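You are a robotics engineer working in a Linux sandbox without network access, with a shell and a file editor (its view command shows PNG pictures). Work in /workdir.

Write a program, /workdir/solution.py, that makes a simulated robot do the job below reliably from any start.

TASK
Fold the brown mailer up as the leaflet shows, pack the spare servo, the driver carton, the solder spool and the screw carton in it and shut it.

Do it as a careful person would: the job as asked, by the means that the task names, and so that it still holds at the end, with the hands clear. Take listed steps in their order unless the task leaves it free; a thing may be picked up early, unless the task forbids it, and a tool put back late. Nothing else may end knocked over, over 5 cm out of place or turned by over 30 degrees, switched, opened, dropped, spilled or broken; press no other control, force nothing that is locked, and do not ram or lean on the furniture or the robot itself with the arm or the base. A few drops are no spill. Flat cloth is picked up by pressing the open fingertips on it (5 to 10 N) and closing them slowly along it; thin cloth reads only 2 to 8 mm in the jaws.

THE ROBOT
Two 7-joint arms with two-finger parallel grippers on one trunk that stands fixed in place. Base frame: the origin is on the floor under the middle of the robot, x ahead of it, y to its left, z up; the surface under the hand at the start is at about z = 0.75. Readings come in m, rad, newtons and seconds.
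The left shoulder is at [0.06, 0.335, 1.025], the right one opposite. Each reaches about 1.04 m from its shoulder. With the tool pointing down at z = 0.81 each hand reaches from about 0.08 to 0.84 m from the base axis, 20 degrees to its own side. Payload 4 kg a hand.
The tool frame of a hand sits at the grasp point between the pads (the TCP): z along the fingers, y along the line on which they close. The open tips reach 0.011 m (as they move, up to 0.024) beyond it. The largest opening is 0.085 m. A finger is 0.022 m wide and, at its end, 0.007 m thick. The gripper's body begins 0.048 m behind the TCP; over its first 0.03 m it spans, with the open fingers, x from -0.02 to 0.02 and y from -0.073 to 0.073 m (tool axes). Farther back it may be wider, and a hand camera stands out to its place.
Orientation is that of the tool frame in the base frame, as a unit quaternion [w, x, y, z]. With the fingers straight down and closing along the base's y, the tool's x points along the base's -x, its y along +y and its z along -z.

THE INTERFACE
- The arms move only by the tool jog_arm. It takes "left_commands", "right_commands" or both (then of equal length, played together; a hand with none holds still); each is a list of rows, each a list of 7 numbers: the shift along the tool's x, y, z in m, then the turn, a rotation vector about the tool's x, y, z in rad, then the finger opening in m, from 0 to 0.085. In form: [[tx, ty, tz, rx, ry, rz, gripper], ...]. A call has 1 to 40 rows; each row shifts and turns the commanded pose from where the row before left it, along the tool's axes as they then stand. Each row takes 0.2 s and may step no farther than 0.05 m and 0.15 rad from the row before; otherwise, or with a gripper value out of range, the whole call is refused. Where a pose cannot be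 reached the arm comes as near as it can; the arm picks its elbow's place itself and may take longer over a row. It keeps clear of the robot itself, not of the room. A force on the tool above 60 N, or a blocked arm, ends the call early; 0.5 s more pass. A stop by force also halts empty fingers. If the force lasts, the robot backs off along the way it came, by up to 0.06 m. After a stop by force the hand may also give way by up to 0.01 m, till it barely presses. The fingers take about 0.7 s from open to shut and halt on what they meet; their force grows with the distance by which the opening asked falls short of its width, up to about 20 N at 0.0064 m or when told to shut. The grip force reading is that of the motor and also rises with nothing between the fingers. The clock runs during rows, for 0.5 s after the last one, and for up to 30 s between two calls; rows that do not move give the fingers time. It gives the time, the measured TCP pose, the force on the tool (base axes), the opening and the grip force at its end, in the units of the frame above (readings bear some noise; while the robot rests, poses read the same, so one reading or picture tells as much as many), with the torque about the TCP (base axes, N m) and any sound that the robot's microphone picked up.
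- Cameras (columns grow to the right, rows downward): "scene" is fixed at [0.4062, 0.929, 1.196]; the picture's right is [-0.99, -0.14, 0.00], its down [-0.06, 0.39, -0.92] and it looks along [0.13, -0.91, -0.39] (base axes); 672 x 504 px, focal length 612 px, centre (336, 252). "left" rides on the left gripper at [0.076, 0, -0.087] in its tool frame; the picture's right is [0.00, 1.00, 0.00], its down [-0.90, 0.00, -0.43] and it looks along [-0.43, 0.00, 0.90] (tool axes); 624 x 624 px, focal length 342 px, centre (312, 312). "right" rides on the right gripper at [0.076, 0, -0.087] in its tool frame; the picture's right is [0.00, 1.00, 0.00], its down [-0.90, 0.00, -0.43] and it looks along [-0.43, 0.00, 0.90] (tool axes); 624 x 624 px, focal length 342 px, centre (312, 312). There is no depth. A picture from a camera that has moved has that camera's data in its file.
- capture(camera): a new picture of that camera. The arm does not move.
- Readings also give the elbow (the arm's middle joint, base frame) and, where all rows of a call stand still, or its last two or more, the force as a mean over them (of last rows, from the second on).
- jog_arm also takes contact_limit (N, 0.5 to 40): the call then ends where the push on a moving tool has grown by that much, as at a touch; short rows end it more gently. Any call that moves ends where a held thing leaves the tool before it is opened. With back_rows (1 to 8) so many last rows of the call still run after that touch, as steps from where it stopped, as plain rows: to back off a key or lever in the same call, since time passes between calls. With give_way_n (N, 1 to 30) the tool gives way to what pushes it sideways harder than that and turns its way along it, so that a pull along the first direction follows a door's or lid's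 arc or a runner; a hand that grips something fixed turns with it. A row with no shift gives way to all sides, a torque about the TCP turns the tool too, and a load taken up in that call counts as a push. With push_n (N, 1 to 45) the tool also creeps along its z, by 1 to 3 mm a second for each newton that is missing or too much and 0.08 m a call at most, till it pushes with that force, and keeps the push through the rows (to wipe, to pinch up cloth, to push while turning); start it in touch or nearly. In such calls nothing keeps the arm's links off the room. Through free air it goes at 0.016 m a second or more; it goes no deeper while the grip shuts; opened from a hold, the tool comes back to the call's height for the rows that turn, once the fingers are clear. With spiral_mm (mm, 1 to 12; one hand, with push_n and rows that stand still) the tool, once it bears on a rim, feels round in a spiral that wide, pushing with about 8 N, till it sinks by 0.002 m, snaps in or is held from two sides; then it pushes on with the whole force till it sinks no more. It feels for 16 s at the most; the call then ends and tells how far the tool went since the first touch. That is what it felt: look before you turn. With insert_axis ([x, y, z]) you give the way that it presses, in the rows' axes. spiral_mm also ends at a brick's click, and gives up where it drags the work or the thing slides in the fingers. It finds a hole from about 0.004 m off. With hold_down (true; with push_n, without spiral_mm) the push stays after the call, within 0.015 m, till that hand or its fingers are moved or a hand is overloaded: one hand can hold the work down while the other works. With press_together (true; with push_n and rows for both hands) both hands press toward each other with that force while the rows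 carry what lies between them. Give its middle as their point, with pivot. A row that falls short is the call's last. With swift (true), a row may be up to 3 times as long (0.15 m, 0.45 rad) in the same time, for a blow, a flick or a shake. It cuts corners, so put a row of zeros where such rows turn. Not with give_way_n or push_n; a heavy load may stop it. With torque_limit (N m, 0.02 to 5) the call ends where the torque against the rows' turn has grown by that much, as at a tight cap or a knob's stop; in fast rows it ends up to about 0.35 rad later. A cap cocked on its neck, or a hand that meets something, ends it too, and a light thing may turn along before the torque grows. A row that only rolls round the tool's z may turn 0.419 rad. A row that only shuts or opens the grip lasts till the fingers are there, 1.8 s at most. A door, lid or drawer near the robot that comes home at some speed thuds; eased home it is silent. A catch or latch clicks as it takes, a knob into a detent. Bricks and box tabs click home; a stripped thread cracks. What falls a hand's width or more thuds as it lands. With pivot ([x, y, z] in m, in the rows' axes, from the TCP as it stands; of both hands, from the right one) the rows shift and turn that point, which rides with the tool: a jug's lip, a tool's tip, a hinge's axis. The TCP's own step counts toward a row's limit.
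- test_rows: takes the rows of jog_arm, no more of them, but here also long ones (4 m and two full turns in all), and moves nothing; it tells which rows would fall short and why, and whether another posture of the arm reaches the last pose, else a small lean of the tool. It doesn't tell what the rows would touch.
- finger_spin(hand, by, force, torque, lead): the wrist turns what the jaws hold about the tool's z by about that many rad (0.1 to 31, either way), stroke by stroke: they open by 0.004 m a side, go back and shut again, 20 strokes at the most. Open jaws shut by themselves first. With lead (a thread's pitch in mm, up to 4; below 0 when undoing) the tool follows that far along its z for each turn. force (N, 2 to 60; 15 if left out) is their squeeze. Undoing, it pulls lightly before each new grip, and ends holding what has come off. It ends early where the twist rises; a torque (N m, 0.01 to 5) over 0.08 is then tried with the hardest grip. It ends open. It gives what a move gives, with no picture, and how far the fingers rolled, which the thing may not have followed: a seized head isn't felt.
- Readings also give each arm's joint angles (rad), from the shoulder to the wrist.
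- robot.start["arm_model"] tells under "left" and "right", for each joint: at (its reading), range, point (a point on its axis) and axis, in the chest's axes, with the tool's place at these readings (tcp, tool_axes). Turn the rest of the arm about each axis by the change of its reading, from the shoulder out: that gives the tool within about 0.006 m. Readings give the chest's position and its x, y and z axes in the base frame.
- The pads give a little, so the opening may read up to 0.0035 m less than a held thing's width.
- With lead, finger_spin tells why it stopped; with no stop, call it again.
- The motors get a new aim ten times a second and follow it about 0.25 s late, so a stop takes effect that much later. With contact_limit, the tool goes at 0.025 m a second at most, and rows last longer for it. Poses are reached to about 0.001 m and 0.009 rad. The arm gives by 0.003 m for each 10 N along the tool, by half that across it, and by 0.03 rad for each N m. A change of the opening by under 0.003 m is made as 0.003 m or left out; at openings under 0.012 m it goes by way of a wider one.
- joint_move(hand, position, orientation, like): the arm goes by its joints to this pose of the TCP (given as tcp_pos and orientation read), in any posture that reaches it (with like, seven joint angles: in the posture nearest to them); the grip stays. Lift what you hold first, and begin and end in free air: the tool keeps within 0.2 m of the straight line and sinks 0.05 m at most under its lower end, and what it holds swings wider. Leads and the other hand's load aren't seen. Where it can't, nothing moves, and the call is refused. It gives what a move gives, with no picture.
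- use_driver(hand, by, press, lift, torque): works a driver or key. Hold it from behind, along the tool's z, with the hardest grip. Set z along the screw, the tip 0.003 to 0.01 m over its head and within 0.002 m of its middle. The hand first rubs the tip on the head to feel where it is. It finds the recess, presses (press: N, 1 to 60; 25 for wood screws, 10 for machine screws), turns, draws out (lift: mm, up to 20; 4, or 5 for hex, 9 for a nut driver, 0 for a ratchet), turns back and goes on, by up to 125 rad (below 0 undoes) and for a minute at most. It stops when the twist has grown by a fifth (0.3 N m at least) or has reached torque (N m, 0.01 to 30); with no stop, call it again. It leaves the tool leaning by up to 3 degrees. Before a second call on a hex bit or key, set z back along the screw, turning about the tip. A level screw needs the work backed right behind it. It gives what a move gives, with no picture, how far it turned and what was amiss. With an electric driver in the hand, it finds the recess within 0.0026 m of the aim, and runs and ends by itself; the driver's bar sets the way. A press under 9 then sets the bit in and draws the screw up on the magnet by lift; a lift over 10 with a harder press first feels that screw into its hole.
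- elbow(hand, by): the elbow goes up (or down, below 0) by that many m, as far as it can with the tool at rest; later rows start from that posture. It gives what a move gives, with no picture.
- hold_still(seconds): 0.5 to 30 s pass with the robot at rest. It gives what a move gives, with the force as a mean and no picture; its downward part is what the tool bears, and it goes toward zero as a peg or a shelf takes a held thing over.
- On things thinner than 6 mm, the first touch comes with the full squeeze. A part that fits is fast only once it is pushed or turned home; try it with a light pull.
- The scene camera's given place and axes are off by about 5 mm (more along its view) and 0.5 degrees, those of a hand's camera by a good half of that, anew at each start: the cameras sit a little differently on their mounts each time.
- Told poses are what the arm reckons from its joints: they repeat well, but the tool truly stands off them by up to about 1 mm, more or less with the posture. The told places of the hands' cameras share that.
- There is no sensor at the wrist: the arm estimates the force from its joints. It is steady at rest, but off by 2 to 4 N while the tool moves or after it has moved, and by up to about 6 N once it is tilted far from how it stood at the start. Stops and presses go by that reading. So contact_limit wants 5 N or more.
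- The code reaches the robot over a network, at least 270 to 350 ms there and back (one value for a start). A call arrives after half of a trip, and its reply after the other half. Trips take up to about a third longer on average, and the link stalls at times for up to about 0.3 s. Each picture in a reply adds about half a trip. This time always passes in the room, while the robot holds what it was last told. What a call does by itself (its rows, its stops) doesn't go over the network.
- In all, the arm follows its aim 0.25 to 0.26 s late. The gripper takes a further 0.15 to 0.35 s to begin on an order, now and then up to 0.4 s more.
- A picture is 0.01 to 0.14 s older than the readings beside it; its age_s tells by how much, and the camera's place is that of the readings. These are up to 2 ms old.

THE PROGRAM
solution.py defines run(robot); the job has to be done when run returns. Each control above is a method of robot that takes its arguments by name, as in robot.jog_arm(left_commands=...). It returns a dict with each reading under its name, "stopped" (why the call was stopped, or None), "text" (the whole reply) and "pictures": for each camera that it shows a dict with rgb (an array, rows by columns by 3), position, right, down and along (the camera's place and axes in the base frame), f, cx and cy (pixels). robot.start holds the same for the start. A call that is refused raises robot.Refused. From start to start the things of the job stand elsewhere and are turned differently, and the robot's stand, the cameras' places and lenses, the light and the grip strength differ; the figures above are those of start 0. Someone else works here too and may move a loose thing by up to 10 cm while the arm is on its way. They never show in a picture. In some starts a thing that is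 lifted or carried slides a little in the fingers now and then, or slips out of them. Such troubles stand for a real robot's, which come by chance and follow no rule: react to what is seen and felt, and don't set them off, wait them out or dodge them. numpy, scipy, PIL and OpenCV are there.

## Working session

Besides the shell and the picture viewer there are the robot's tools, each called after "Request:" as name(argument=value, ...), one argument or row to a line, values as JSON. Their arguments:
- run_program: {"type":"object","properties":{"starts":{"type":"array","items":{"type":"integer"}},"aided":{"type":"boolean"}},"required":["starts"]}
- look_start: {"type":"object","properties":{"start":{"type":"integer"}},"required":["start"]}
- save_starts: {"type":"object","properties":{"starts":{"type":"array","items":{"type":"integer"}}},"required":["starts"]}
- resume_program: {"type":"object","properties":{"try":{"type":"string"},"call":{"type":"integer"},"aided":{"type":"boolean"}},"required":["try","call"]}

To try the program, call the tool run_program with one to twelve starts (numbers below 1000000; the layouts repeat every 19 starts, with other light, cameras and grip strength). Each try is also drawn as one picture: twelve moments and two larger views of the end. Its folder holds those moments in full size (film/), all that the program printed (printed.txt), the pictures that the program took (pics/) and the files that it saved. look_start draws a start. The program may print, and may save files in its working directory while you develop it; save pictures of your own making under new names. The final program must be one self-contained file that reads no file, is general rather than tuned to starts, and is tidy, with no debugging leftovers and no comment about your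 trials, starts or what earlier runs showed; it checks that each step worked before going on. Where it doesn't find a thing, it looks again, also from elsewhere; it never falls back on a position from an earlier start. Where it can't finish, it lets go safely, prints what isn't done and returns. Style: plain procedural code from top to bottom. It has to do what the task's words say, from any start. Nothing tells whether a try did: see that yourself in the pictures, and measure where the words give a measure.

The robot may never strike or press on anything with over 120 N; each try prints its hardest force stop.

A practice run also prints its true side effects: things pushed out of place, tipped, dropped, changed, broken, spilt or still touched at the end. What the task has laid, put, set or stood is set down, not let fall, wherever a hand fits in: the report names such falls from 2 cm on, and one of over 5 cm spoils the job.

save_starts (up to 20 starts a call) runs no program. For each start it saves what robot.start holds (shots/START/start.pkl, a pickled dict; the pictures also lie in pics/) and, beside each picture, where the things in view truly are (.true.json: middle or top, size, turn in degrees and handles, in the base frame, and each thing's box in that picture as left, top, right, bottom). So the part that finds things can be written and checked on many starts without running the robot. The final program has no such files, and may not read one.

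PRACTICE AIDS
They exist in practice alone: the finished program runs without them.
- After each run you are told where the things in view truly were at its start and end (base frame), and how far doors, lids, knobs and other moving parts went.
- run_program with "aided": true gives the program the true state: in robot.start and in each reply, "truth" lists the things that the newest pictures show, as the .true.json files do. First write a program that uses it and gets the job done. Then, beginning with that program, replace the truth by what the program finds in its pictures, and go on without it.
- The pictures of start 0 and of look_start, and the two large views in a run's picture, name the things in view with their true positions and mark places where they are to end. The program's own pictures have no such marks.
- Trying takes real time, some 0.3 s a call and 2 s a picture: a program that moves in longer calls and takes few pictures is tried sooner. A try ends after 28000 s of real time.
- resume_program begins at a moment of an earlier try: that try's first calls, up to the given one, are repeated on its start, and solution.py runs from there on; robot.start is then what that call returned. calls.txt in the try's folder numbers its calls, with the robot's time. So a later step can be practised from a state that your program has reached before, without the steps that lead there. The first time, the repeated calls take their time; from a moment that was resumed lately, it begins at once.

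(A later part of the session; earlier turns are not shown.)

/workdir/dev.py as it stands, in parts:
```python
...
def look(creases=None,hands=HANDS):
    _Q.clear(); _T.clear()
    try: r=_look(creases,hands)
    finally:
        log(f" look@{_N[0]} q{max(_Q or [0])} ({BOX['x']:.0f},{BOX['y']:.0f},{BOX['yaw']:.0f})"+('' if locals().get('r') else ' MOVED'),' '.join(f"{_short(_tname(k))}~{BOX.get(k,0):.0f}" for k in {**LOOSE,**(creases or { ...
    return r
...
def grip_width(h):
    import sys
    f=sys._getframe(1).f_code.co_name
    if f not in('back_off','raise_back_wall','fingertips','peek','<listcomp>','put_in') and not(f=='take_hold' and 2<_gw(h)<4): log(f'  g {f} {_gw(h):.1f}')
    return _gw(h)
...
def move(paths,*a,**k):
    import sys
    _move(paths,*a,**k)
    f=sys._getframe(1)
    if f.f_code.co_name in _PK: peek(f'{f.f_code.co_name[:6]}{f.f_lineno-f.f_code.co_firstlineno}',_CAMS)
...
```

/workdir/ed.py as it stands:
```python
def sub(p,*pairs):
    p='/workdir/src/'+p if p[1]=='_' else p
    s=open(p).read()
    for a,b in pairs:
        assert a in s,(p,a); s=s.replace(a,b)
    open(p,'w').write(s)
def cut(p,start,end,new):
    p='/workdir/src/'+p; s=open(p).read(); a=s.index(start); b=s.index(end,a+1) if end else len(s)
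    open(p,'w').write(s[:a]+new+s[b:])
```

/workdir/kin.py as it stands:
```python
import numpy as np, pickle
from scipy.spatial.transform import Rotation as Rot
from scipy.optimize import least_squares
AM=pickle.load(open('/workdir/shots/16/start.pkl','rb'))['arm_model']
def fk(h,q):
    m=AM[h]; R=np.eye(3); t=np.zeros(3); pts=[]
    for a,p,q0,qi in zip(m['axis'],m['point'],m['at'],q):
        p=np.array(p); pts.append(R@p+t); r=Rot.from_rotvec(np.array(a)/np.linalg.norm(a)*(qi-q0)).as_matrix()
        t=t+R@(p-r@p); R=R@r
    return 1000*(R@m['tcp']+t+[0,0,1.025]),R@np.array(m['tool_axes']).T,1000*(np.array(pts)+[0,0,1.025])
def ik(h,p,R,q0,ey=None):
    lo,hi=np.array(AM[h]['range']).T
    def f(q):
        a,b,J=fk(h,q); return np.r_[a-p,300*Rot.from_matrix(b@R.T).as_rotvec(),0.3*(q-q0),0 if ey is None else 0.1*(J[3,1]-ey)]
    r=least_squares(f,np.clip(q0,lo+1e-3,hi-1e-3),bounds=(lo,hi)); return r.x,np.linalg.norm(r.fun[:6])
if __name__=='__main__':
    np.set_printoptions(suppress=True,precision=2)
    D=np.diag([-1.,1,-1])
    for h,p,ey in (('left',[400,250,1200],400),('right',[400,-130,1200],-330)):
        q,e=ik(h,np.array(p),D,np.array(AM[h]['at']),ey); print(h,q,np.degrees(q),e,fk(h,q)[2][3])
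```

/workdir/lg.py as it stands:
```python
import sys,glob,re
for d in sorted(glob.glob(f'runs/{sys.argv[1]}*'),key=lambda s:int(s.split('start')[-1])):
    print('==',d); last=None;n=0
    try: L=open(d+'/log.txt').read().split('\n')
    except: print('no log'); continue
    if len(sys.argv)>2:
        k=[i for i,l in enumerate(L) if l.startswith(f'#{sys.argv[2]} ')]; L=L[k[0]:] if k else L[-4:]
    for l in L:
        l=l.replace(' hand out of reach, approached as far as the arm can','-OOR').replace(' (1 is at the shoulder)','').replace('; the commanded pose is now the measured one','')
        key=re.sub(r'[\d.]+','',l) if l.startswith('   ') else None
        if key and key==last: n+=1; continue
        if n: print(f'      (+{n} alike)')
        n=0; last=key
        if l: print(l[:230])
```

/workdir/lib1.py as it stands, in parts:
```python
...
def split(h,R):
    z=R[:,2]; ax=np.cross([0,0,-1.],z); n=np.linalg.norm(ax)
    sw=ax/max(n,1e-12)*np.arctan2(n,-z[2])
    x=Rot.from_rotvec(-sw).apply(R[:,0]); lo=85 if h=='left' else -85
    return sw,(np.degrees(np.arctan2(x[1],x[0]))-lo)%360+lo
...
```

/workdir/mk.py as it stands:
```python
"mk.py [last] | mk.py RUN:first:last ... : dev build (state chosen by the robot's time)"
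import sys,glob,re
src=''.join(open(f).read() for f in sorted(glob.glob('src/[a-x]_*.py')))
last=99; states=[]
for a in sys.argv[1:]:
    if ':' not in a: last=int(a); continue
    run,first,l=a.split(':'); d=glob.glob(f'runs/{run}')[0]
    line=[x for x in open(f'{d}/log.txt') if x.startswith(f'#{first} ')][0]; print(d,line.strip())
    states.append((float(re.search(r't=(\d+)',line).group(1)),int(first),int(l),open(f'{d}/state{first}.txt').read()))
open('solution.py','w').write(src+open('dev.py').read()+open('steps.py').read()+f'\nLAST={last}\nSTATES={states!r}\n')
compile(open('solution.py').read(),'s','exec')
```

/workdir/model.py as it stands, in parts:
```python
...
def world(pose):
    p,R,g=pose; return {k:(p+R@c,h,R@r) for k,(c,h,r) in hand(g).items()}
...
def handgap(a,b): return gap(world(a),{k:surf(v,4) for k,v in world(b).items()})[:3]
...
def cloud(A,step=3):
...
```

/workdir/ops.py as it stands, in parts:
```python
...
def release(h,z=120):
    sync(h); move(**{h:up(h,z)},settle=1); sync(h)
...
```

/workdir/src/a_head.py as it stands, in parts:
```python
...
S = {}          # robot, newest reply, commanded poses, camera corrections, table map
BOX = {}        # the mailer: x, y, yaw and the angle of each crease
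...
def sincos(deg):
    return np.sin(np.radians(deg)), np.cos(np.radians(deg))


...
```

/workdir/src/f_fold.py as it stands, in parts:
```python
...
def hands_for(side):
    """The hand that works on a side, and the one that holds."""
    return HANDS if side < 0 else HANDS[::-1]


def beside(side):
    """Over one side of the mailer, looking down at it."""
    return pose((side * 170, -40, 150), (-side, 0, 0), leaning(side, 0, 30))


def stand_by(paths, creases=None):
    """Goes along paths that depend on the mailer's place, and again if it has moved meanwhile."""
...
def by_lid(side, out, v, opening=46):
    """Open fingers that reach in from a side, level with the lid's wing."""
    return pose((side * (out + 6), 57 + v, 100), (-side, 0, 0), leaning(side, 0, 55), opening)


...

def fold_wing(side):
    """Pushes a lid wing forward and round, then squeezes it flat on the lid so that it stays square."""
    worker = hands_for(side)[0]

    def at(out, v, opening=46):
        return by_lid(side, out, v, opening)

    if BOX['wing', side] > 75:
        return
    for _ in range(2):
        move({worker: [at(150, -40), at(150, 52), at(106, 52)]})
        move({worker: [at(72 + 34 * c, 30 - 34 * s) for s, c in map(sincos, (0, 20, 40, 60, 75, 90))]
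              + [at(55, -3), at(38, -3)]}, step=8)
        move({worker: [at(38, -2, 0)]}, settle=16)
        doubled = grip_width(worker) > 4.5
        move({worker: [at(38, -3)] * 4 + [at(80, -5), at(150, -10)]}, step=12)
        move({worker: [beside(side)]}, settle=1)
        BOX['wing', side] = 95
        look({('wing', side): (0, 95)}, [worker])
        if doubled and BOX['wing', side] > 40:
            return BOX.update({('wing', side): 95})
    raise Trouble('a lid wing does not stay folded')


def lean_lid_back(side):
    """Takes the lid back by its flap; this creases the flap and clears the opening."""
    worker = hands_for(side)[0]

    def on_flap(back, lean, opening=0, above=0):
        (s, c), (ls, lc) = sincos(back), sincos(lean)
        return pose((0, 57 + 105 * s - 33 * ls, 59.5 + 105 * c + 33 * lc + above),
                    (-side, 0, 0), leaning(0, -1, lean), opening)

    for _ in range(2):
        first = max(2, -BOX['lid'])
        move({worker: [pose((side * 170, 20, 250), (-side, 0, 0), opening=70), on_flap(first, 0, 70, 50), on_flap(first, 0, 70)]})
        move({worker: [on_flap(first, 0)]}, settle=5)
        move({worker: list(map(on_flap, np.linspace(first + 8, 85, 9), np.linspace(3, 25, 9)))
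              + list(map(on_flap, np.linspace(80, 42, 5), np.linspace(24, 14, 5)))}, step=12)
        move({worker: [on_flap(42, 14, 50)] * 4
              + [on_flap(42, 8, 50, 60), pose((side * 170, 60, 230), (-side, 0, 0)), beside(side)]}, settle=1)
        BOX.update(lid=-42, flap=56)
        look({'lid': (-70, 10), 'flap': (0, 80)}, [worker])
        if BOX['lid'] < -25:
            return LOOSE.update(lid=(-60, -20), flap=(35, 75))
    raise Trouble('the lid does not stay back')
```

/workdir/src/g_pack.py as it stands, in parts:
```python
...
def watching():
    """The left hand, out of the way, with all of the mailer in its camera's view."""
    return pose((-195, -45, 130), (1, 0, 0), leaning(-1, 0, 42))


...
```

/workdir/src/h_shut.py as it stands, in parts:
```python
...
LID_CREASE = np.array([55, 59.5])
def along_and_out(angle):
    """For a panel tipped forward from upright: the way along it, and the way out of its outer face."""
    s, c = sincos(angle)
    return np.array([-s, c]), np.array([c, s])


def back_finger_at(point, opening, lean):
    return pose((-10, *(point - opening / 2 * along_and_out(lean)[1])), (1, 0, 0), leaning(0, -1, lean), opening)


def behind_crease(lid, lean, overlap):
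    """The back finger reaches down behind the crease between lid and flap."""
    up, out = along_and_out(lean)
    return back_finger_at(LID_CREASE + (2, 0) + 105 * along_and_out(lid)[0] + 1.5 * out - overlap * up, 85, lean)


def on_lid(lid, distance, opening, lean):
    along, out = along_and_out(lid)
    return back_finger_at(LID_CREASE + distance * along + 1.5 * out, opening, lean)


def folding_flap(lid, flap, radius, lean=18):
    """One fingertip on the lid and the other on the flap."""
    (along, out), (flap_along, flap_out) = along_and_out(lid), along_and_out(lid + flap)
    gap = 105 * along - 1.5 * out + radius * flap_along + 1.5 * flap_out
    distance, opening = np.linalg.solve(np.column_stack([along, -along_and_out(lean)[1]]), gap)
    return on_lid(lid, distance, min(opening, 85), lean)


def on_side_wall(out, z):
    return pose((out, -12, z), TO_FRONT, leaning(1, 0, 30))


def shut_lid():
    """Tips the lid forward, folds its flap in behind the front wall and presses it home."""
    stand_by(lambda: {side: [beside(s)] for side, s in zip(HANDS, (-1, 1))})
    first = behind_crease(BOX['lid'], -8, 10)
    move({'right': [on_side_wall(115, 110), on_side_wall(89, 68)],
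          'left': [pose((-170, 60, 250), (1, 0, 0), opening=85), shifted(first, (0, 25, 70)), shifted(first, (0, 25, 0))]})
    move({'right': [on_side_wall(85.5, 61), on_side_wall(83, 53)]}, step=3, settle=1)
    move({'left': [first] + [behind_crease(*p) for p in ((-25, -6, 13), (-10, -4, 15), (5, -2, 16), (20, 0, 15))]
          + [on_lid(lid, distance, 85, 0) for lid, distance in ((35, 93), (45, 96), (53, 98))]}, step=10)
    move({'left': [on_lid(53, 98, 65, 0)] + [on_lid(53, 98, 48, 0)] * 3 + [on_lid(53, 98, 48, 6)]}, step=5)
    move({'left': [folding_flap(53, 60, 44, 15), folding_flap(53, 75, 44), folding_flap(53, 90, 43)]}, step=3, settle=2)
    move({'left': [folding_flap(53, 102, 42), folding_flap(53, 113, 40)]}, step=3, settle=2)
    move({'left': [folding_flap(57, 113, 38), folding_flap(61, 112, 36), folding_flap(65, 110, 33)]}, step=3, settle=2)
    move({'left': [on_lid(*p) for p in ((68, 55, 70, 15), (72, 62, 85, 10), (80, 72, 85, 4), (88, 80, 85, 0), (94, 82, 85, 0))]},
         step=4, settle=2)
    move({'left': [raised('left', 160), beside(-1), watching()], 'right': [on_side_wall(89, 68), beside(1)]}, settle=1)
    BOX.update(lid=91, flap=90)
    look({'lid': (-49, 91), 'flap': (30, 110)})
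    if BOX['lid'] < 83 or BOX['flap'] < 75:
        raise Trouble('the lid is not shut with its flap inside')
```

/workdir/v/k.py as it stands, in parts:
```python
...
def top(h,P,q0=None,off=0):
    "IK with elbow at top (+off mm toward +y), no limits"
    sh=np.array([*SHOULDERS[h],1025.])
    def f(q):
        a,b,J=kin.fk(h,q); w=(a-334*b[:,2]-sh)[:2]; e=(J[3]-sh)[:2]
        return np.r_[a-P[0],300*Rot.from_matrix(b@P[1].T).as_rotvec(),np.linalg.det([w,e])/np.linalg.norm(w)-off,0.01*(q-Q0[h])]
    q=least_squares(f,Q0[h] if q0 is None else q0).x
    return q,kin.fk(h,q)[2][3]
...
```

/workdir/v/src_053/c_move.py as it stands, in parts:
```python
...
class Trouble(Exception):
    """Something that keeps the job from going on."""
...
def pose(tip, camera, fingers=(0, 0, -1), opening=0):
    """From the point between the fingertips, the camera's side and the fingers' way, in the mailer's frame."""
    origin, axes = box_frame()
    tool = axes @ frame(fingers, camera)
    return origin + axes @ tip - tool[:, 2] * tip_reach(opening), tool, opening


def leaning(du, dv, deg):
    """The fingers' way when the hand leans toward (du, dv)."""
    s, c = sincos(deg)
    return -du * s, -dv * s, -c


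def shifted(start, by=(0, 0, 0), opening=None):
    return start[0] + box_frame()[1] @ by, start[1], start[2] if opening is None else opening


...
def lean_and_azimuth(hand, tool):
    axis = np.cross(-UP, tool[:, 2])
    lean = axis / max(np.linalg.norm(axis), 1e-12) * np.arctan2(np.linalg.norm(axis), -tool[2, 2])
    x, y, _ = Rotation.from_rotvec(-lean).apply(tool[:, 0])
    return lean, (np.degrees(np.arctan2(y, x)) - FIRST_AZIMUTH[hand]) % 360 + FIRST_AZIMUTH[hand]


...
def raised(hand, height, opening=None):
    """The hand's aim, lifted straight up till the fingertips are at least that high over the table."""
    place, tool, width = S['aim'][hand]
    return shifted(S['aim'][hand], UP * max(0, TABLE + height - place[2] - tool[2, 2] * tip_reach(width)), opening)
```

View /workdir/v/a.png

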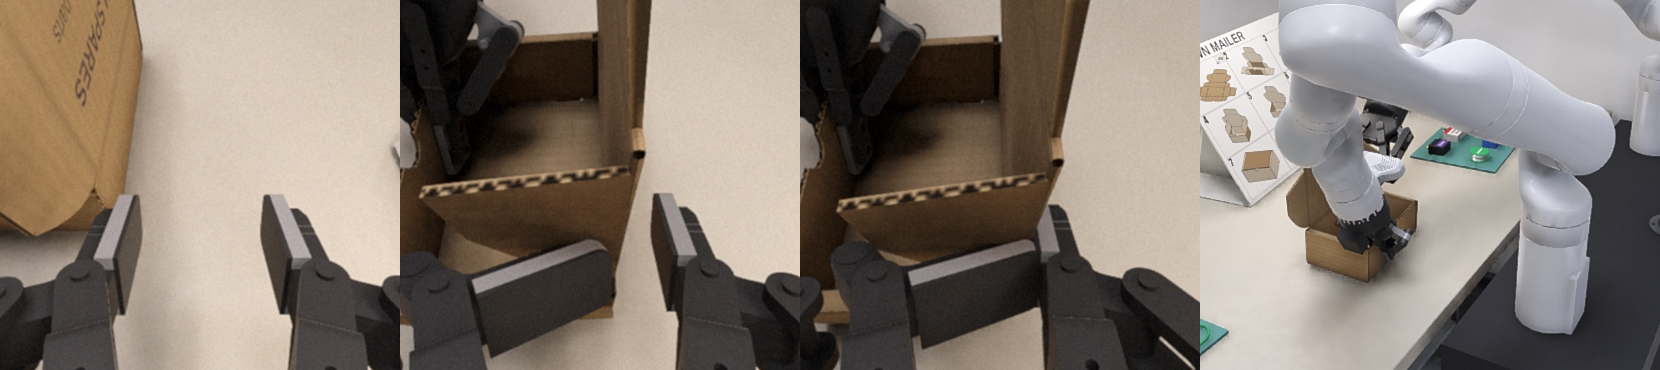

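View /workdir/v/b.png

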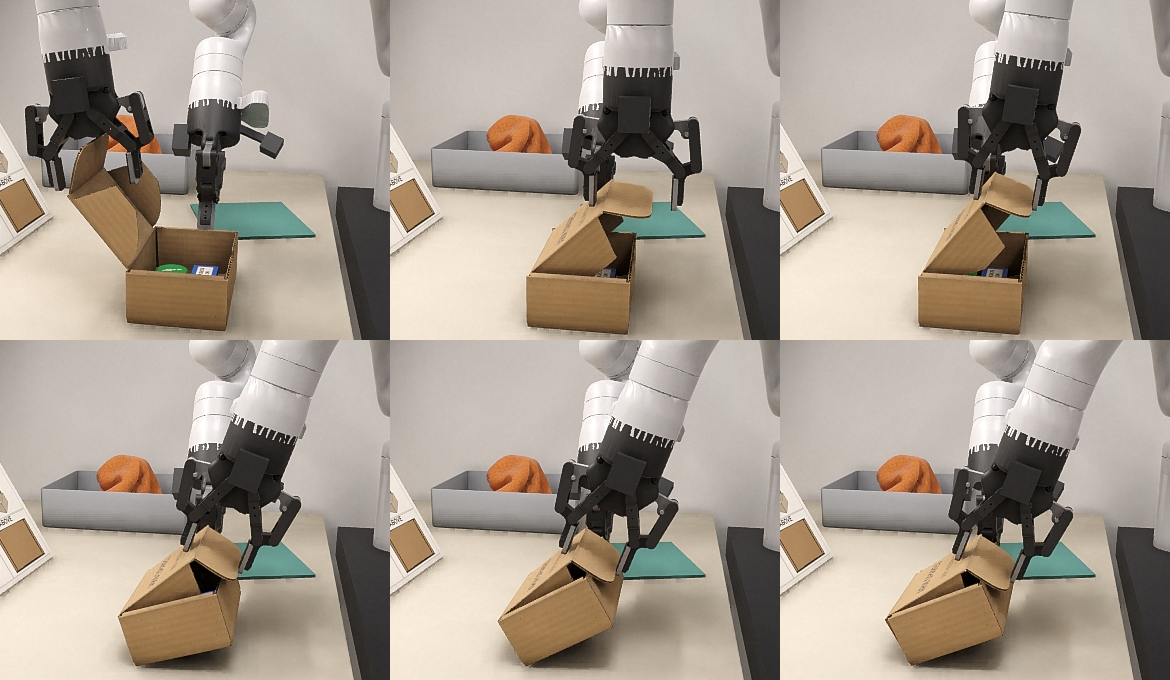

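```bash
cd /workdir
sed -n '40,200p' model.py; cat v/k.py
```

```text
def gap(A,pts,skip=()):
    "A: boxes; pts: name->points. smallest distances"
    out=[]
    for n,P in pts.items():
        best=min((sdf(b,P).min(),k) for k,b in A.items() if not k.startswith(tuple(skip)) or not skip)
        out.append((round(float(best[0]),1),best[1],n))
    return sorted(out)
def handgap(a,b): return gap(world(a),{k:surf(v,4) for k,v in world(b).items()})[:3]
def draw(im,cam,pose,col=(0,255,0),k=1):
    import cv2
    for c,h,R in world(pose).values():
        V=np.array([[x,y,z] for x in(-1,1) for y in(-1,1) for z in(-1,1)])*h@R.T+c
        d=V/1000-cam['position']; Z=d@cam['along']; U=np.c_[cam['cx']+cam['f']*(d@cam['right'])/Z,cam['cy']+cam['f']*(d@cam['down'])/Z]*k
        for i in range(8):
            for b in (1,2,4):
                if not i&b: cv2.line(im,tuple(map(int,U[i])),tuple(map(int,U[i|b])),col,1,cv2.LINE_AA)

from scipy.spatial.transform import Rotation as Rot
import cv2
def mir(P,su,sv): return [(su*u,sv*v) for u,v in P]
def panels():
    "name: (parent, hinge point, hinge axis, outline)"
    Q={'base':(None,None,None,[(-83,-54),(83,-54),(83,54),(-83,54)])}
    wall=[(-81.5,54),(81.5,54),(81.5,112),(-81.5,112)]
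    ear=[(80,57.5),(127,57.5),(131,60),(131,95),(105,109),(80,110)]
    Q['FW']=('base',(0,-54),(-1,0),mir(wall,1,-1)); Q['BW']=('base',(0,54),(1,0),wall)
    Q['LID']=('BW',(0,112),(1,0),[(-73.5,112),(73.5,112),(73.5,217),(-73.5,217)])
    Q['TF']=('LID',(0,217),(1,0),[(-68,217),(68,217),(68,252),(62,266),(48,272),(-48,272),(-62,266),(-68,252)])
    for n,s in (('L',-1),('R',1)):
        Q[n+'FE']=('FW',(s*80,0),(0,-s),mir(ear,s,-1)); Q[n+'BE']=('BW',(s*80,0),(0,-s),mir(ear,s,1))
        Q[n+'OW']=('base',(s*83,0),(0,-s),mir([(83,-55.5),(141,-55.5),(141,55.5),(83,55.5)],s,1))
        Q[n+'WT']=(n+'OW',(s*141,0),(0,-s),mir([(141,-51),(148,-51),(148,51),(141,51)],s,1))
        Q[n+'IW']=(n+'WT',(s*148,0),(0,-s),mir([(148,-51),(206,-49),(206,49),(148,51)],s,1))
        Q[n+'LW']=('LID',(s*72,0),(0,-s),mir([(72,116),(95,127),(105,137),(122,163),(122,195),(72,212)],s,1))
    return Q
PAN=panels()
def place(A):
    T={'base':(np.eye(3),np.zeros(3))}
    def get(n):
        if n not in T:
            par,p,ax,_=PAN[n]; R0,t0=get(par); p=np.array([*p,1.5]); R=Rot.from_rotvec(np.array([*ax,0])*np.radians(A.get(n,0))).as_matrix()
            T[n]=(R0@R,t0+R0@(p-R@p))
        return T[n]
    for n in PAN: get(n)
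    return T
def cloud(A,step=3):
    T=place(A); out={}
    for n,(_,_,_,O) in PAN.items():
        O=np.array(O,float); lo,hi=O.min(0),O.max(0)
        G=np.stack(np.meshgrid(np.arange(lo[0],hi[0],step),np.arange(lo[1],hi[1],step)),-1).reshape(-1,2); G=G[[cv2.pointPolygonTest(O.astype(np.float32),(float(a),float(b)),False)>=0 for a,b in G]]
        E=np.vstack([np.linspace(a,b,int(np.linalg.norm(b-a)/2)+2) for a,b in zip(O,np.roll(O,-1,0))])
        G=np.vstack([G,E]); G=np.vstack([np.c_[G,np.full(len(G),z)] for z in (0,3)])
        out[n]=G@T[n][0].T+T[n][1]
    return out
import sys,glob; sys.path.insert(0,'/workdir')
exec(''.join(open(f).read() for f in sorted(glob.glob('/workdir/src/[a-x]_*.py'))))
import kin
from scipy.spatial.transform import Rotation as Rot
np.set_printoptions(suppress=True,precision=0,linewidth=200)
Q0={'right':np.array([0.6,0.6,0,1.5,0,1,2.5]),'left':np.array([-0.6,0.6,-1,1.5,0.3,1,2.5])}
def top(h,P,q0=None,off=0):
    "IK with elbow at top (+off mm toward +y), no limits"
    sh=np.array([*SHOULDERS[h],1025.])
    def f(q):
        a,b,J=kin.fk(h,q); w=(a-334*b[:,2]-sh)[:2]; e=(J[3]-sh)[:2]
        return np.r_[a-P[0],300*Rot.from_matrix(b@P[1].T).as_rotvec(),np.linalg.det([w,e])/np.linalg.norm(w)-off,0.01*(q-Q0[h])]
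    q=least_squares(f,Q0[h] if q0 is None else q0).x
    return q,kin.fk(h,q)[2][3]
def at(side,out, z, lean, opening, across, along, v, nod):
    (s, c), (ns, nc) = sincos(lean), sincos(nod)
    return pose((side * (out + across * c - along * s), v, z - across * s - along * c),TO_FRONT, (-side * s * nc, ns, -c * nc), opening)
def under(side,out, z, opening=0): return at(side,out, z, 40, opening, opening / 2 + 13, 6, -8, 0)
if __name__=='__main__':
  for x,y in ((378,251),(378,170),(420,200)):
    for yaw in (-90,-105,-115):
        BOX.update(x=x,y=y,yaw=yaw); s=f'{x},{y},{yaw}:'
        for P in (under(1,222,22),under(1,83,93,36),at(1,85,13,0,38,-19,0,15,15)):
            q,e=top('right',P); s+=f' j5,6,7={np.degrees(q[4:])} ey{e[1]:.0f}'
        print(s)
```

```bash
cd /workdir && python3 - <<'E'
from ed import *
cut('h_shut.py','def back_finger_at',None,'''def back_finger_at(point, opening, lean):
    return pose((-10, *(point - opening / 2 * along_and_out(lean)[1])), (-1, 0, 0), leaning(0, -1, lean), opening)


def behind_crease(lid, lean, overlap):
    """The back finger reaches down behind the crease between lid and flap."""
    up, out = along_and_out(lean)
    return back_finger_at(LID_CREASE + (2, 0) + 105 * along_and_out(lid)[0] + 1.5 * out - overlap * up, 85, lean)


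def on_lid(lid, distance, opening, lean):
    along, out = along_and_out(lid)
    return back_finger_at(LID_CREASE + distance * along + 1.5 * out, opening, lean)


def folding_flap(lid, flap, radius):
    """One fingertip on the lid and the other on the flap."""
    lean = min(lid - 35, 18)
    (along, out), (flap_along, flap_out) = along_and_out(lid), along_and_out(lid + flap)
    gap = 105 * along - 1.5 * out + radius * flap_along + 1.5 * flap_out
    distance, opening = np.linalg.solve(np.column_stack([along, -along_and_out(lean)[1]]), gap)
    return on_lid(lid, distance, min(opening, 85), lean)


def on_front_corner(opening=0, back=0, above=0):
    """Astride the right end of the front wall, leaning out of the lid's way."""
    s, c = sincos(55)
    return pose((48 + back * s, -54, 58 + back * c + above), (-1, 0, 0), leaning(1, 0, 55), opening)


def shut_lid():
    """Tips the lid forward, folds its flap in behind the front wall and presses it home."""
    stand_by(lambda: {'left': [watching()], 'right': [beside(1)]})
    held = BOX['lid'] < 30
    if held:
        move({'right': [on_front_corner(24, 60, 25), on_front_corner(24, 0, 20), on_front_corner(24)]}, step=15)
        move({'right': [on_front_corner()]}, settle=4)
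        if not 1 < grip_width('right') < 6:
            raise Trouble('the front wall was not caught')
        move({'right': [on_front_corner(0, 0, -3)]})
    tipping = [behind_crease(lid, -10, np.interp(lid, (-40, -10), (10, 15))) for lid in np.arange(BOX['lid'], 22, 10)]
    tipping += [on_lid(30, 94, 85, -17)] * held + [on_lid(40, 97, 85, -24)]
    move({'left': [pose((-200, 0, 250), (1, 0, 0)), pose((-120, 60, 260), (-1, 0, 0), opening=85),
                   shifted(tipping[0], (0, 20, 70)), shifted(tipping[0], (0, 20, 0))]})
    move({'left': tipping}, step=10)
    move({'left': [on_lid(40, 97, 65, -24)] + [on_lid(40, 97, 48, -24)] * 3 + [on_lid(40, 97, 48, -7)]}, step=5)
    move({'left': [folding_flap(40, flap, 43) for flap in (62, 75, 90)]}, step=3, settle=2)
    move({'left': [folding_flap(40, 102, 42), folding_flap(40, 114, 40)]}, step=3, settle=2)
    if grip_width('left') > S['aim']['left'][2] + 8:
        raise Trouble('the tuck flap did not fold')
    if held:
        move({'right': [on_front_corner()] + [on_front_corner(16)] * 4 + [on_front_corner(16, 70), beside(1)]}, step=20)
    move({'left': [folding_flap(*p) for p in ((47, 114, 40), (53, 114, 40), (57, 113, 38), (61, 112, 36), (66, 110, 33))]},
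         step=3, settle=2)
    move({'left': [on_lid(*p) for p in ((69, 55, 72, 15), (72, 57, 85, 10), (80, 60, 85, 4), (88, 62, 85, 0), (95, 62, 85, 0))]},
         step=4, settle=2)
    move({'left': [raised('left', 160), pose((-170, -40, 170), (-1, 0, 0)), watching()]}, settle=1)
    BOX.update(lid=91, flap=90)
    look({'lid': (-49, 91), 'flap': (30, 110)})
    if BOX['lid'] < 83 or BOX['flap'] < 75:
        raise Trouble('the lid is not shut with its flap inside')
''')
E
cat > v/shut.py <<'E'
exec(open('/workdir/v/k.py').read().split("if __name__")[0])
import model as M
np.set_printoptions(precision=1)
BOX.update(x=0,y=0,yaw=0); 
def loc(p): return (p[0]-(0,0,750),p[1],p[2])
def A(lid,fl): return dict(FW=90,BW=90,LID=lid,TF=fl,LFE=90,RFE=90,LBE=90,RBE=90,LOW=90,ROW=90,LWT=80,RWT=80,LIW=99,RIW=99,LLW=98,RLW=98)
L=[(-40,52,behind_crease(-40,-10,10)),(-20,52,behind_crease(-20,-10,13)),(0,52,behind_crease(0,-10,15)),(20,52,behind_crease(20,-10,15)),(30,52,on_lid(30,94,85,-17)),(40,52,on_lid(40,97,85,-24)),(40,40,on_lid(40,97,48,-24)),(40,62,on_lid(40,97,48,-7))]
L+=[(l,f,folding_flap(l,f,r)) for l,f,r in ((40,62,43),(40,75,43),(40,90,43),(40,102,42),(40,114,40),(47,114,40),(53,114,40),(61,112,36),(66,110,33))]
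L+=[(p[0],f,on_lid(*p)) for p,f in (((69,55,72,15),104),((72,57,85,10),100),((80,60,85,4),95),((90,62,85,0),90))]
for lid,fl,P in L:
    C=M.cloud(A(lid,fl)); W=M.world(loc(P)); s=f'{lid},{fl} g{P[2]:.0f} tcp{loc(P)[0][1:]} L:{M.gap(W,C,("pad","back"))[0]} {M.gap(W,C,("pad",))[0]}'
    if lid<=40:
        K=loc(on_front_corner(3 if fl<114 else 16)); s+=f' K:{M.gap(M.world(K),{k:C[k] for k in ("LID","TF","RLW")})[0]} hh{M.handgap(loc(P),K)[0]}'
    print(s)
C=M.cloud(A(-40,52))
for g in (3,24): print(M.gap(M.world(loc(on_front_corner(g))),C)[:4])
for y in (170,):
    BOX.update(x=380,y=y,yaw=-90)
    for P in (behind_crease(-40,-10,10),on_lid(40,97,85,-24),folding_flap(40,114,40),folding_flap(66,110,33)):
        print(lean_and_azimuth('left',P[1])[1], np.degrees(top('left',P,np.array([-0.6,0.6,-1,1.5,0.3,1,-2.0]))[0]))
E
python3 v/shut.py
```

```text
-40,52 g85 tcp[ 84.2 147.7] L:(7.1, 'spring1', 'TF') (7.1, 'spring1', 'TF') K:(56.8, 'coupler1', 'RLW') hh(95.5, 'coupler-1', 'cam')
-20,52 g85 tcp[ 52.1 162.9] L:(20.7, 'palm', 'TF') (10.0, 'back1', 'LID') K:(43.6, 'coupler1', 'RLW') hh(84.7, 'spring-1', 'cam')
0,52 g85 tcp[ 15.9 167.3] L:(23.1, 'foll1', 'TF') (8.3, 'back1', 'LID') K:(28.6, 'coupler1', 'RLW') hh(75.4, 'spring-1', 'cam')
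20,52 g85 tcp[-20.1 161. ] L:(23.2, 'foll1', 'TF') (4.2, 'back1', 'LID') K:(14.4, 'foll1', 'RLW') hh(60.3, 'block', 'cam')
30,52 g85 tcp[-28.2 164.2] L:(33.2, 'foll1', 'LID') (9.8, 'back1', 'LID') K:(9.5, 'coupler1', 'RLW') hh(62.5, 'block', 'cam')
40,52 g85 tcp[-40.7 161.8] L:(36.5, 'foll1', 'LID') (8.9, 'back1', 'LID') K:(5.1, 'spring1', 'RLW') hh(59.8, 'block', 'cam')
40,40 g48 tcp[-19.6 163.8] L:(36.5, 'foll1', 'LID') (8.9, 'back1', 'LID') K:(5.1, 'spring1', 'RLW') hh(68.5, 'block', 'cam')
40,62 g48 tcp[-27.5 158.6] L:(33.9, 'foll1', 'LID') (9.7, 'back1', 'LID') K:(5.1, 'spring1', 'RLW') hh(57.4, 'block', 'cam')
40,62 g47 tcp[-33.1 155.6] L:(33.5, 'foll1', 'TF') (6.2, 'back-1', 'TF') K:(5.1, 'spring1', 'RLW') hh(54.3, 'block', 'cam')
40,75 g52 tcp[-27.9 145.6] L:(28.2, 'foll1', 'LID') (7.3, 'back-1', 'TF') K:(5.1, 'spring1', 'RLW') hh(49.4, 'block', 'cam')
40,90 g54 tcp[-21.1 135.6] L:(25.7, 'spring1', 'LID') (8.0, 'back-1', 'TF') K:(5.1, 'spring1', 'RLW') hh(44.5, 'block', 'cam')
40,102 g52 tcp[-15.2 130.2] L:(25.7, 'spring1', 'LID') (8.2, 'back-1', 'TF') K:(5.1, 'spring1', 'RLW') hh(41.8, 'block', 'cam')
40,114 g47 tcp[ -9.7 127.8] L:(21.8, 'spring-1', 'TF') (8.0, 'back-1', 'TF') K:(1.7, 'back1', 'RLW') hh(40.6, 'block', 'cam')
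47,114 g47 tcp[-17.6 119.4] L:(21.7, 'spring-1', 'TF') (8.0, 'back-1', 'TF')
53,114 g47 tcp[-23.4 111.5] L:(21.7, 'spring-1', 'TF') (7.9, 'back-1', 'TF')
61,112 g48 tcp[-26.1 102.3] L:(18.3, 'spring-1', 'TF') (7.8, 'back-1', 'TF')
66,110 g49 tcp[-27.7  96.8] L:(16.6, 'spring-1', 'TF') (7.6, 'back-1', 'TF')
69,104 g72 tcp[-34.6  86.1] L:(32.5, 'spring-1', 'TF') (9.0, 'back1', 'LID')
72,100 g85 tcp[-42.4  81.6] L:(35.6, 'foll1', 'LID') (8.7, 'back1', 'LID')
80,95 g85 tcp[-47.  79.] L:(37.3, 'foll1', 'LID') (7.3, 'back1', 'LID')
90,90 g85 tcp[-49.5  71.6] L:(36.7, 'foll1', 'LID') (5.6, 'back1', 'LID')
[(-0.0, 'pad-1', 'FW'), (1.8, 'pad1', 'RWT'), (2.0, 'pad1', 'RIW'), (7.0, 'pad-1', 'ROW')]
[(1.8, 'pad1', 'RWT'), (2.0, 'pad1', 'RIW'), (7.0, 'pad1', 'ROW'), (7.3, 'pad1', 'RFE')]
450.0 [  18.7   32.1    1.1   92.7   -4.    64.9 -105.7]
450.0 [  20.7   27.3    0.8  103.2   -8.7   72.4 -105.6]
450.0 [  29.4   16.5    2.1  123.8    3.    35.2 -119.7]
450.0 [  40.1   16.4    3.7  139.6   45.9   13.4 -170.5]
```

```bash
cd /workdir && python3 - <<'E'
from ed import *
sub('h_shut.py',("along_and_out(lean)[1])), (-1, 0, 0), leaning(0, -1, lean)","along_and_out(lean)[1])), (1, 0, 0), leaning(0, -1, lean)"),
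("[pose((-200, 0, 250), (1, 0, 0)), pose((-120, 60, 260), (-1, 0, 0), opening=85),\n                   shifted(tipping[0], (0, 20, 70))","[pose((-170, 40, 250), (1, 0, 0), opening=85), shifted(tipping[0], (0, 20, 70))"),
("[raised('left', 160), pose((-170, -40, 170), (-1, 0, 0)), watching()]","[raised('left', 160), beside(-1), watching()]"))
E
python3 v/shut.py | grep -o "^[-0-9,]* \|hh.*" | paste - - | head -14
```

```text
-40,52 	hh(95.5, 'coupler1', 'cam')
-20,52 	hh(84.7, 'spring1', 'cam')
0,52 	hh(63.1, 'cam', 'cam')
20,52 	hh(37.3, 'cam', 'cam')
30,52 	hh(40.5, 'cam', 'cam')
40,52 	hh(36.5, 'cam', 'cam')
40,40 	hh(48.9, 'cam', 'cam')
40,62 	hh(32.9, 'cam', 'cam')
40,62 	hh(27.8, 'cam', 'cam')
40,75 	hh(21.1, 'cam', 'cam')
40,90 	hh(16.1, 'cam', 'cam')
40,102 	hh(13.4, 'cam', 'cam')
40,114 	hh(12.3, 'cam', 'cam')
47,114 	53,114 
```

```bash
cd /workdir && python3 - <<'E'
from ed import *
sub('h_shut.py',("pose((-10, *(point","pose((-20, *(point"))
cut('f_fold.py','def fold_wing','def lean_lid_back','''def fold_wing(side):
    """Pushes a lid wing round with shut fingers, then squeezes it flat on the lid so that it stays square."""
    worker = hands_for(side)[0]

    def path(opening, *points):
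        return {worker: [by_lid(side, out, v, opening) for out, v in points]}

    if BOX['wing', side] > 80:
        return
    for _ in range(2):
        move(path(0, (150, -40), (150, 24), (106, 24)))
        move(path(0, (104, -2), (96, -16), (84, -26), (72, -30), (58, -30), (46, -26)), step=8, settle=3)
        move(path(0, (80, -28), (125, -20)), step=15)
        move(path(46, (125, -7)), settle=4)
        move(path(46, (95, -7), (76, -7), (55, -2), (38, -2)), step=8)
        move(path(0, (38, -2)), settle=16)
        doubled = 4.5 < grip_width(worker) < 11
        move(path(46, *[(38, -3)] * 4, (80, -5), (150, -10)), step=12)
        move({worker: [beside(side)]}, settle=1)
        BOX['wing', side] = 95 if doubled else 50
        look({('wing', side): (0, 95)}, [worker])
        if doubled and BOX['wing', side] > 70:
            return BOX.update({('wing', side): 95})
        BOX['wing', side] = min(BOX['wing', side], 70)
    raise Trouble('a lid wing does not stay folded')


''')
E
cat > steps.py <<'E'
AFTER=''; MAXREC=1
_PK+=['fold_wing','shut_lid']; _CAMS=['scene']
E
python3 mk.py 054_start14:7:7 054_start4:13:13
```

```text
runs/054_start14 #7 lock the right side wall and fold the right wing call 186 t=454
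runs/054_start4 #13 shut the lid call 313 t=714
```

Request:
resume_program(
  try="054_start4",
  call=313,
  aided=true,
)

```text
start 4: the program ran to its end; ended at 730 s after 9 calls; force stops 0; side effects: spares box front is still touched; picture: runs/057_start4/film.png
truly, at the start (base frame, m): brown mailer middle [0.403, 0.151, 0.751], turned -27.0 degrees; spare servo middle [0.276, -0.123, 0.766], turned 18.0 degrees; brown mailer inside top [0.405, 0.154, 0.753], turned -27.0 degrees; driver carton middle [0.356, -0.097, 0.764], turned 18.0 degrees; solder spool middle [0.303, -0.208, 0.765], turned 18.0 degrees; screw carton middle [0.383, -0.183, 0.764], turned 18.0 degrees; orange t-shirt middle [0.615, -0.414, 0.789], its own corners (two of the hem, then the upper outer ends) [[0.62, -0.333, 0.756], [0.638, -0.409, 0.755], [0.517, -0.43, 0.755], [0.688, -0.353, 0.757]], the middle of its top edge [0.562, -0.506, 0.756], 17% lying open; brown mailer back wall middle [0.441, 0.224, 0.751], turned to -0.0 degrees (shut 90.0, open 0.0); shirt tub middle [0.605, -0.405, 0.79], turned 180.0 degrees; brown mailer left back ear middle [0.348, 0.271, 0.751], turned to 0.0 degrees (shut 90.0, open 0.0); picking board middle [0.329, -0.153, 0.753], turned 18.0 degrees; brown mailer left outer wall middle [0.303, 0.202, 0.751], turned to -0.0 degrees (shut 90.0, open 0.0); brown mailer right back ear middle [0.533, 0.176, 0.751], turned to 0.0 degrees (shut 90.0, open 0.0); brown mailer lid middle [0.479, 0.297, 0.751], turned to -0.0 degrees (shut 90.0, open 0.0); brown mailer right outer wall middle [0.503, 0.099, 0.751], turned to -0.0 degrees (shut 90.0, open 0.0); brown mailer front wall middle [0.365, 0.077, 0.751], turned to 0.0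 degrees (shut 90.0, open 0.0)
truly, at the end (base frame, m): brown mailer middle [0.382, 0.172, 0.751], turned -89.0 degrees; spare servo middle [0.406, 0.201, 0.763], turned 90.0 degrees; brown mailer inside top [0.386, 0.172, 0.753], turned -89.0 degrees; driver carton middle [0.364, 0.204, 0.761], turned 91.0 degrees; solder spool middle [0.406, 0.142, 0.762], turned 19.0 degrees; screw carton middle [0.365, 0.14, 0.761], turned 91.0 degrees; brown mailer right front ear middle [0.354, 0.091, 0.779], turned to 89.5 degrees (shut 90.0, open 0.0); brown mailer right wall top middle [0.384, 0.092, 0.81], turned to 78.5 degrees (shut 90.0, open 0.0); brown mailer right inner wall middle [0.384, 0.096, 0.782], turned to 100.7 degrees (shut 90.0, open 0.0); brown mailer right outer wall middle [0.384, 0.088, 0.781], turned to 89.6 degrees (shut 90.0, open 0.0); brown mailer front wall middle [0.329, 0.171, 0.78], turned to 90.1 degrees (shut 90.0, open 0.0); brown mailer right back ear middle [0.415, 0.092, 0.78], turned to 89.5 degrees (shut 90.0, open 0.0); brown mailer right lid wing middle [0.457, 0.104, 0.864], turned to 97.6 degrees (shut 90.0, open 0.0); brown mailer back wall middle [0.437, 0.173, 0.781], turned to 88.4 degrees (shut 90.0, open 0.0); brown mailer left front ear middle [0.351, 0.251, 0.779], turned to 89.5 degrees (shut 90.0, open 0.0); brown mailer left wall top middle [0.381, 0.252, 0.81], turned to 80.5 degrees (shut 90.0, open 0.0)
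truly, parts that move: brown mailer back wall turns from 90 (shut) to 0 (open) degrees: -0 at the start, -0 to 88.4 on the way, 88.4 at the end; brown mailer left back ear turns from 90 (shut) to 0 (open) degrees: 0 at the start, 0 to 0 on the way, 0 at the end; brown mailer left outer wall turns from 90 (shut) to 0 (open) degrees: -0 at the start, -0 to 89.6 on the way, 89.6 at the end; brown mailer right back ear turns from 90 (shut) to 0 (open) degrees: 0 at the start, 0 to 89.5 on the way, 89.5 at the end; brown mailer lid turns from 90 (shut) to 0 (open) degrees: -0 at the start, -38.2 to -0 on the way, -38.2 at the end; brown mailer right outer wall turns from 90 (shut) to 0 (open) degrees: -0 at the start, -0 to 89.6 on the way, 89.6 at the end; brown mailer front wall turns from 90 (shut) to 0 (open) degrees: 0 at the start, 0 to 90.1 on the way, 90.1 at the end; brown mailer tuck flap turns from 90 (shut) to 0 (open) degrees: 52.1 at the start, 52.1 to 52.1 on the way, 52.1 at the end
FAIL can't multiply sequence by non-int of type 'numpy.bool'
```

```bash
cd /workdir; python3 lg.py 057 | cut -c1-200
```

```text
== runs/057_start4
#13 shut the lid call 313 t=716
 look@316 q0.96 (382,171,-89) BW~89 LID~-38 LOW~87 ROW~90 TF~35 err 0.7,0.3,0.1 | LFE=90 LIW=99 LLW=98 LOW=90 LWT=80 RBE=90 RFE=90 RIW=101 RLW=98 ROW=90 RWT=78
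 peek shut_l5 err 0.7,0.3,0.1 | BW=88 FW=90 l:[-196.1  -44.2  130. ] F[ 0.9 -0.  -1.8] g0.0 r:[ 47.3 -53.4  58.4] F[ 0.5 -0.5  0.3] g23.6
 peek shut_l6 err 0.7,0.3,0.1 |  l:[-196.2  -44.2  130. ] F[ 1.1  0.1 -1.6] g0.0 r:[ 47.2 -53.3  58.1] F[ 0.3 -0.1  0.2] g2.8
  g shut_lid 2.8
 peek shut_l9 err 0.7,0.3,0.1 |  l:[-196.1  -44.2  130.1] F[ 0.8 -0.1 -1.7] g0.0 r:[ 47.2 -53.4  58.1] F[ 1.7 -1.1  5.7] g2.8
FAIL 322 .py", line 1465, in run
    left=work_through([_wrap(k,st) for k,st in enumerate(list_steps())][FIRST:LAST+1])
  File "solution.py", line 1334, in work_through
    step(*details)
    ~~~~^^^^^^^^^^
  File "solution.py", line 1455, in f
    st[2](*a)
    ~~~~~^^^^
  File "solution.py", line 1255, in shut_lid
    tipping += [on_lid(30, 94, 85, -17)] * held + [on_lid(40, 97, 85, -24)]
               ~~~~~~~~~~~~~~~~~~~~~~~~~~^~~~~~
TypeError: can't multiply sequence by non-int of type 'numpy.bool'
```

```bash
cd /workdir && ls && cat src/h_shut.py && cat steps.py && cat mk.py
```

```text
dev.py
e.py
ed.py
kin.py
lg.py
lib0.py
lib1.py
mk.py
model.py
ops.py
ops2.py
pics
pr.sh
runs
sheet.py
shots
solution.py
src
start0
steps.py
steps0.py
tools.py
v


# ---------------------------------------------------------------- shutting
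# Points are (v, z). The left hand's back finger guides the lid while its front finger folds the flap.

LID_CREASE = np.array([55, 59.5])


def along_and_out(angle):
    """For a panel tipped forward from upright: the way along it, and the way out of its outer face."""
    s, c = sincos(angle)
    return np.array([-s, c]), np.array([c, s])


def back_finger_at(point, opening, lean):
    return pose((-20, *(point - opening / 2 * along_and_out(lean)[1])), (1, 0, 0), leaning(0, -1, lean), opening)


def behind_crease(lid, lean, overlap):
    """The back finger reaches down behind the crease between lid and flap."""
    up, out = along_and_out(lean)
    return back_finger_at(LID_CREASE + (2, 0) + 105 * along_and_out(lid)[0] + 1.5 * out - overlap * up, 85, lean)


def on_lid(lid, distance, opening, lean):
    along, out = along_and_out(lid)
    return back_finger_at(LID_CREASE + distance * along + 1.5 * out, opening, lean)


def folding_flap(lid, flap, radius):
    """One fingertip on the lid and the other on the flap."""
    lean = min(lid - 35, 18)
    (along, out), (flap_along, flap_out) = along_and_out(lid), along_and_out(lid + flap)
    gap = 105 * along - 1.5 * out + radius * flap_along + 1.5 * flap_out
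    distance, opening = np.linalg.solve(np.column_stack([along, -along_and_out(lean)[1]]), gap)
    return on_lid(lid, distance, min(opening, 85), lean)


def on_front_corner(opening=0, back=0, above=0):
    """Astride the right end of the front wall, leaning out of the lid's way."""
    s, c = sincos(55)
    return pose((48 + back * s, -54, 58 + back * c + above), (-1, 0, 0), leaning(1, 0, 55), opening)


def shut_lid():
    """Tips the lid forward, folds its flap in behind the front wall and presses it home."""
    stand_by(lambda: {'left': [watching()], 'right': [beside(1)]})
    held = BOX['lid'] < 30
    if held:
        move({'right': [on_front_corner(24, 60, 25), on_front_corner(24, 0, 20), on_front_corner(24)]}, step=15)
        move({'right': [on_front_corner()]}, settle=4)
        if not 1 < grip_width('right') < 6:
            raise Trouble('the front wall was not caught')
        move({'right': [on_front_corner(0, 0, -3)]})
    tipping = [behind_crease(lid, -10, np.interp(lid, (-40, -10), (10, 15))) for lid in np.arange(BOX['lid'], 22, 10)]
    tipping += [on_lid(30, 94, 85, -17)] * held + [on_lid(40, 97, 85, -24)]
    move({'left': [pose((-170, 40, 250), (1, 0, 0), opening=85), shifted(tipping[0], (0, 20, 70)), shifted(tipping[0], (0, 20, 0))]})
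    move({'left': tipping}, step=10)
    move({'left': [on_lid(40, 97, 65, -24)] + [on_lid(40, 97, 48, -24)] * 3 + [on_lid(40, 97, 48, -7)]}, step=5)
    move({'left': [folding_flap(40, flap, 43) for flap in (62, 75, 90)]}, step=3, settle=2)
    move({'left': [folding_flap(40, 102, 42), folding_flap(40, 114, 40)]}, step=3, settle=2)
    if grip_width('left') > S['aim']['left'][2] + 8:
        raise Trouble('the tuck flap did not fold')
    if held:
        move({'right': [on_front_corner()] + [on_front_corner(16)] * 4 + [on_front_corner(16, 70), beside(1)]}, step=20)
    move({'left': [folding_flap(*p) for p in ((47, 114, 40), (53, 114, 40), (57, 113, 38), (61, 112, 36), (66, 110, 33))]},
         step=3, settle=2)
    move({'left': [on_lid(*p) for p in ((69, 55, 72, 15), (72, 57, 85, 10), (80, 60, 85, 4), (88, 62, 85, 0), (95, 62, 85, 0))]},
         step=4, settle=2)
    move({'left': [raised('left', 160), beside(-1), watching()]}, settle=1)
    BOX.update(lid=91, flap=90)
    look({'lid': (-49, 91), 'flap': (30, 110)})
    if BOX['lid'] < 83 or BOX['flap'] < 75:
        raise Trouble('the lid is not shut with its flap inside')
AFTER=''; MAXREC=1
_PK+=['fold_wing','shut_lid']; _CAMS=['scene']
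"mk.py [last] | mk.py RUN:first:last ... : dev build (state chosen by the robot's time)"
import sys,glob,re
src=''.join(open(f).read() for f in sorted(glob.glob('src/[a-x]_*.py')))
last=99; states=[]
for a in sys.argv[1:]:
    if ':' not in a: last=int(a); continue
    run,first,l=a.split(':'); d=glob.glob(f'runs/{run}')[0]
    line=[x for x in open(f'{d}/log.txt') if x.startswith(f'#{first} ')][0]; print(d,line.strip())
    states.append((float(re.search(r't=(\d+)',line).group(1)),int(first),int(l),open(f'{d}/state{first}.txt').read()))
open('solution.py','w').write(src+open('dev.py').read()+open('steps.py').read()+f'\nLAST={last}\nSTATES={states!r}\n')
compile(open('solution.py').read(),'s','exec')
```

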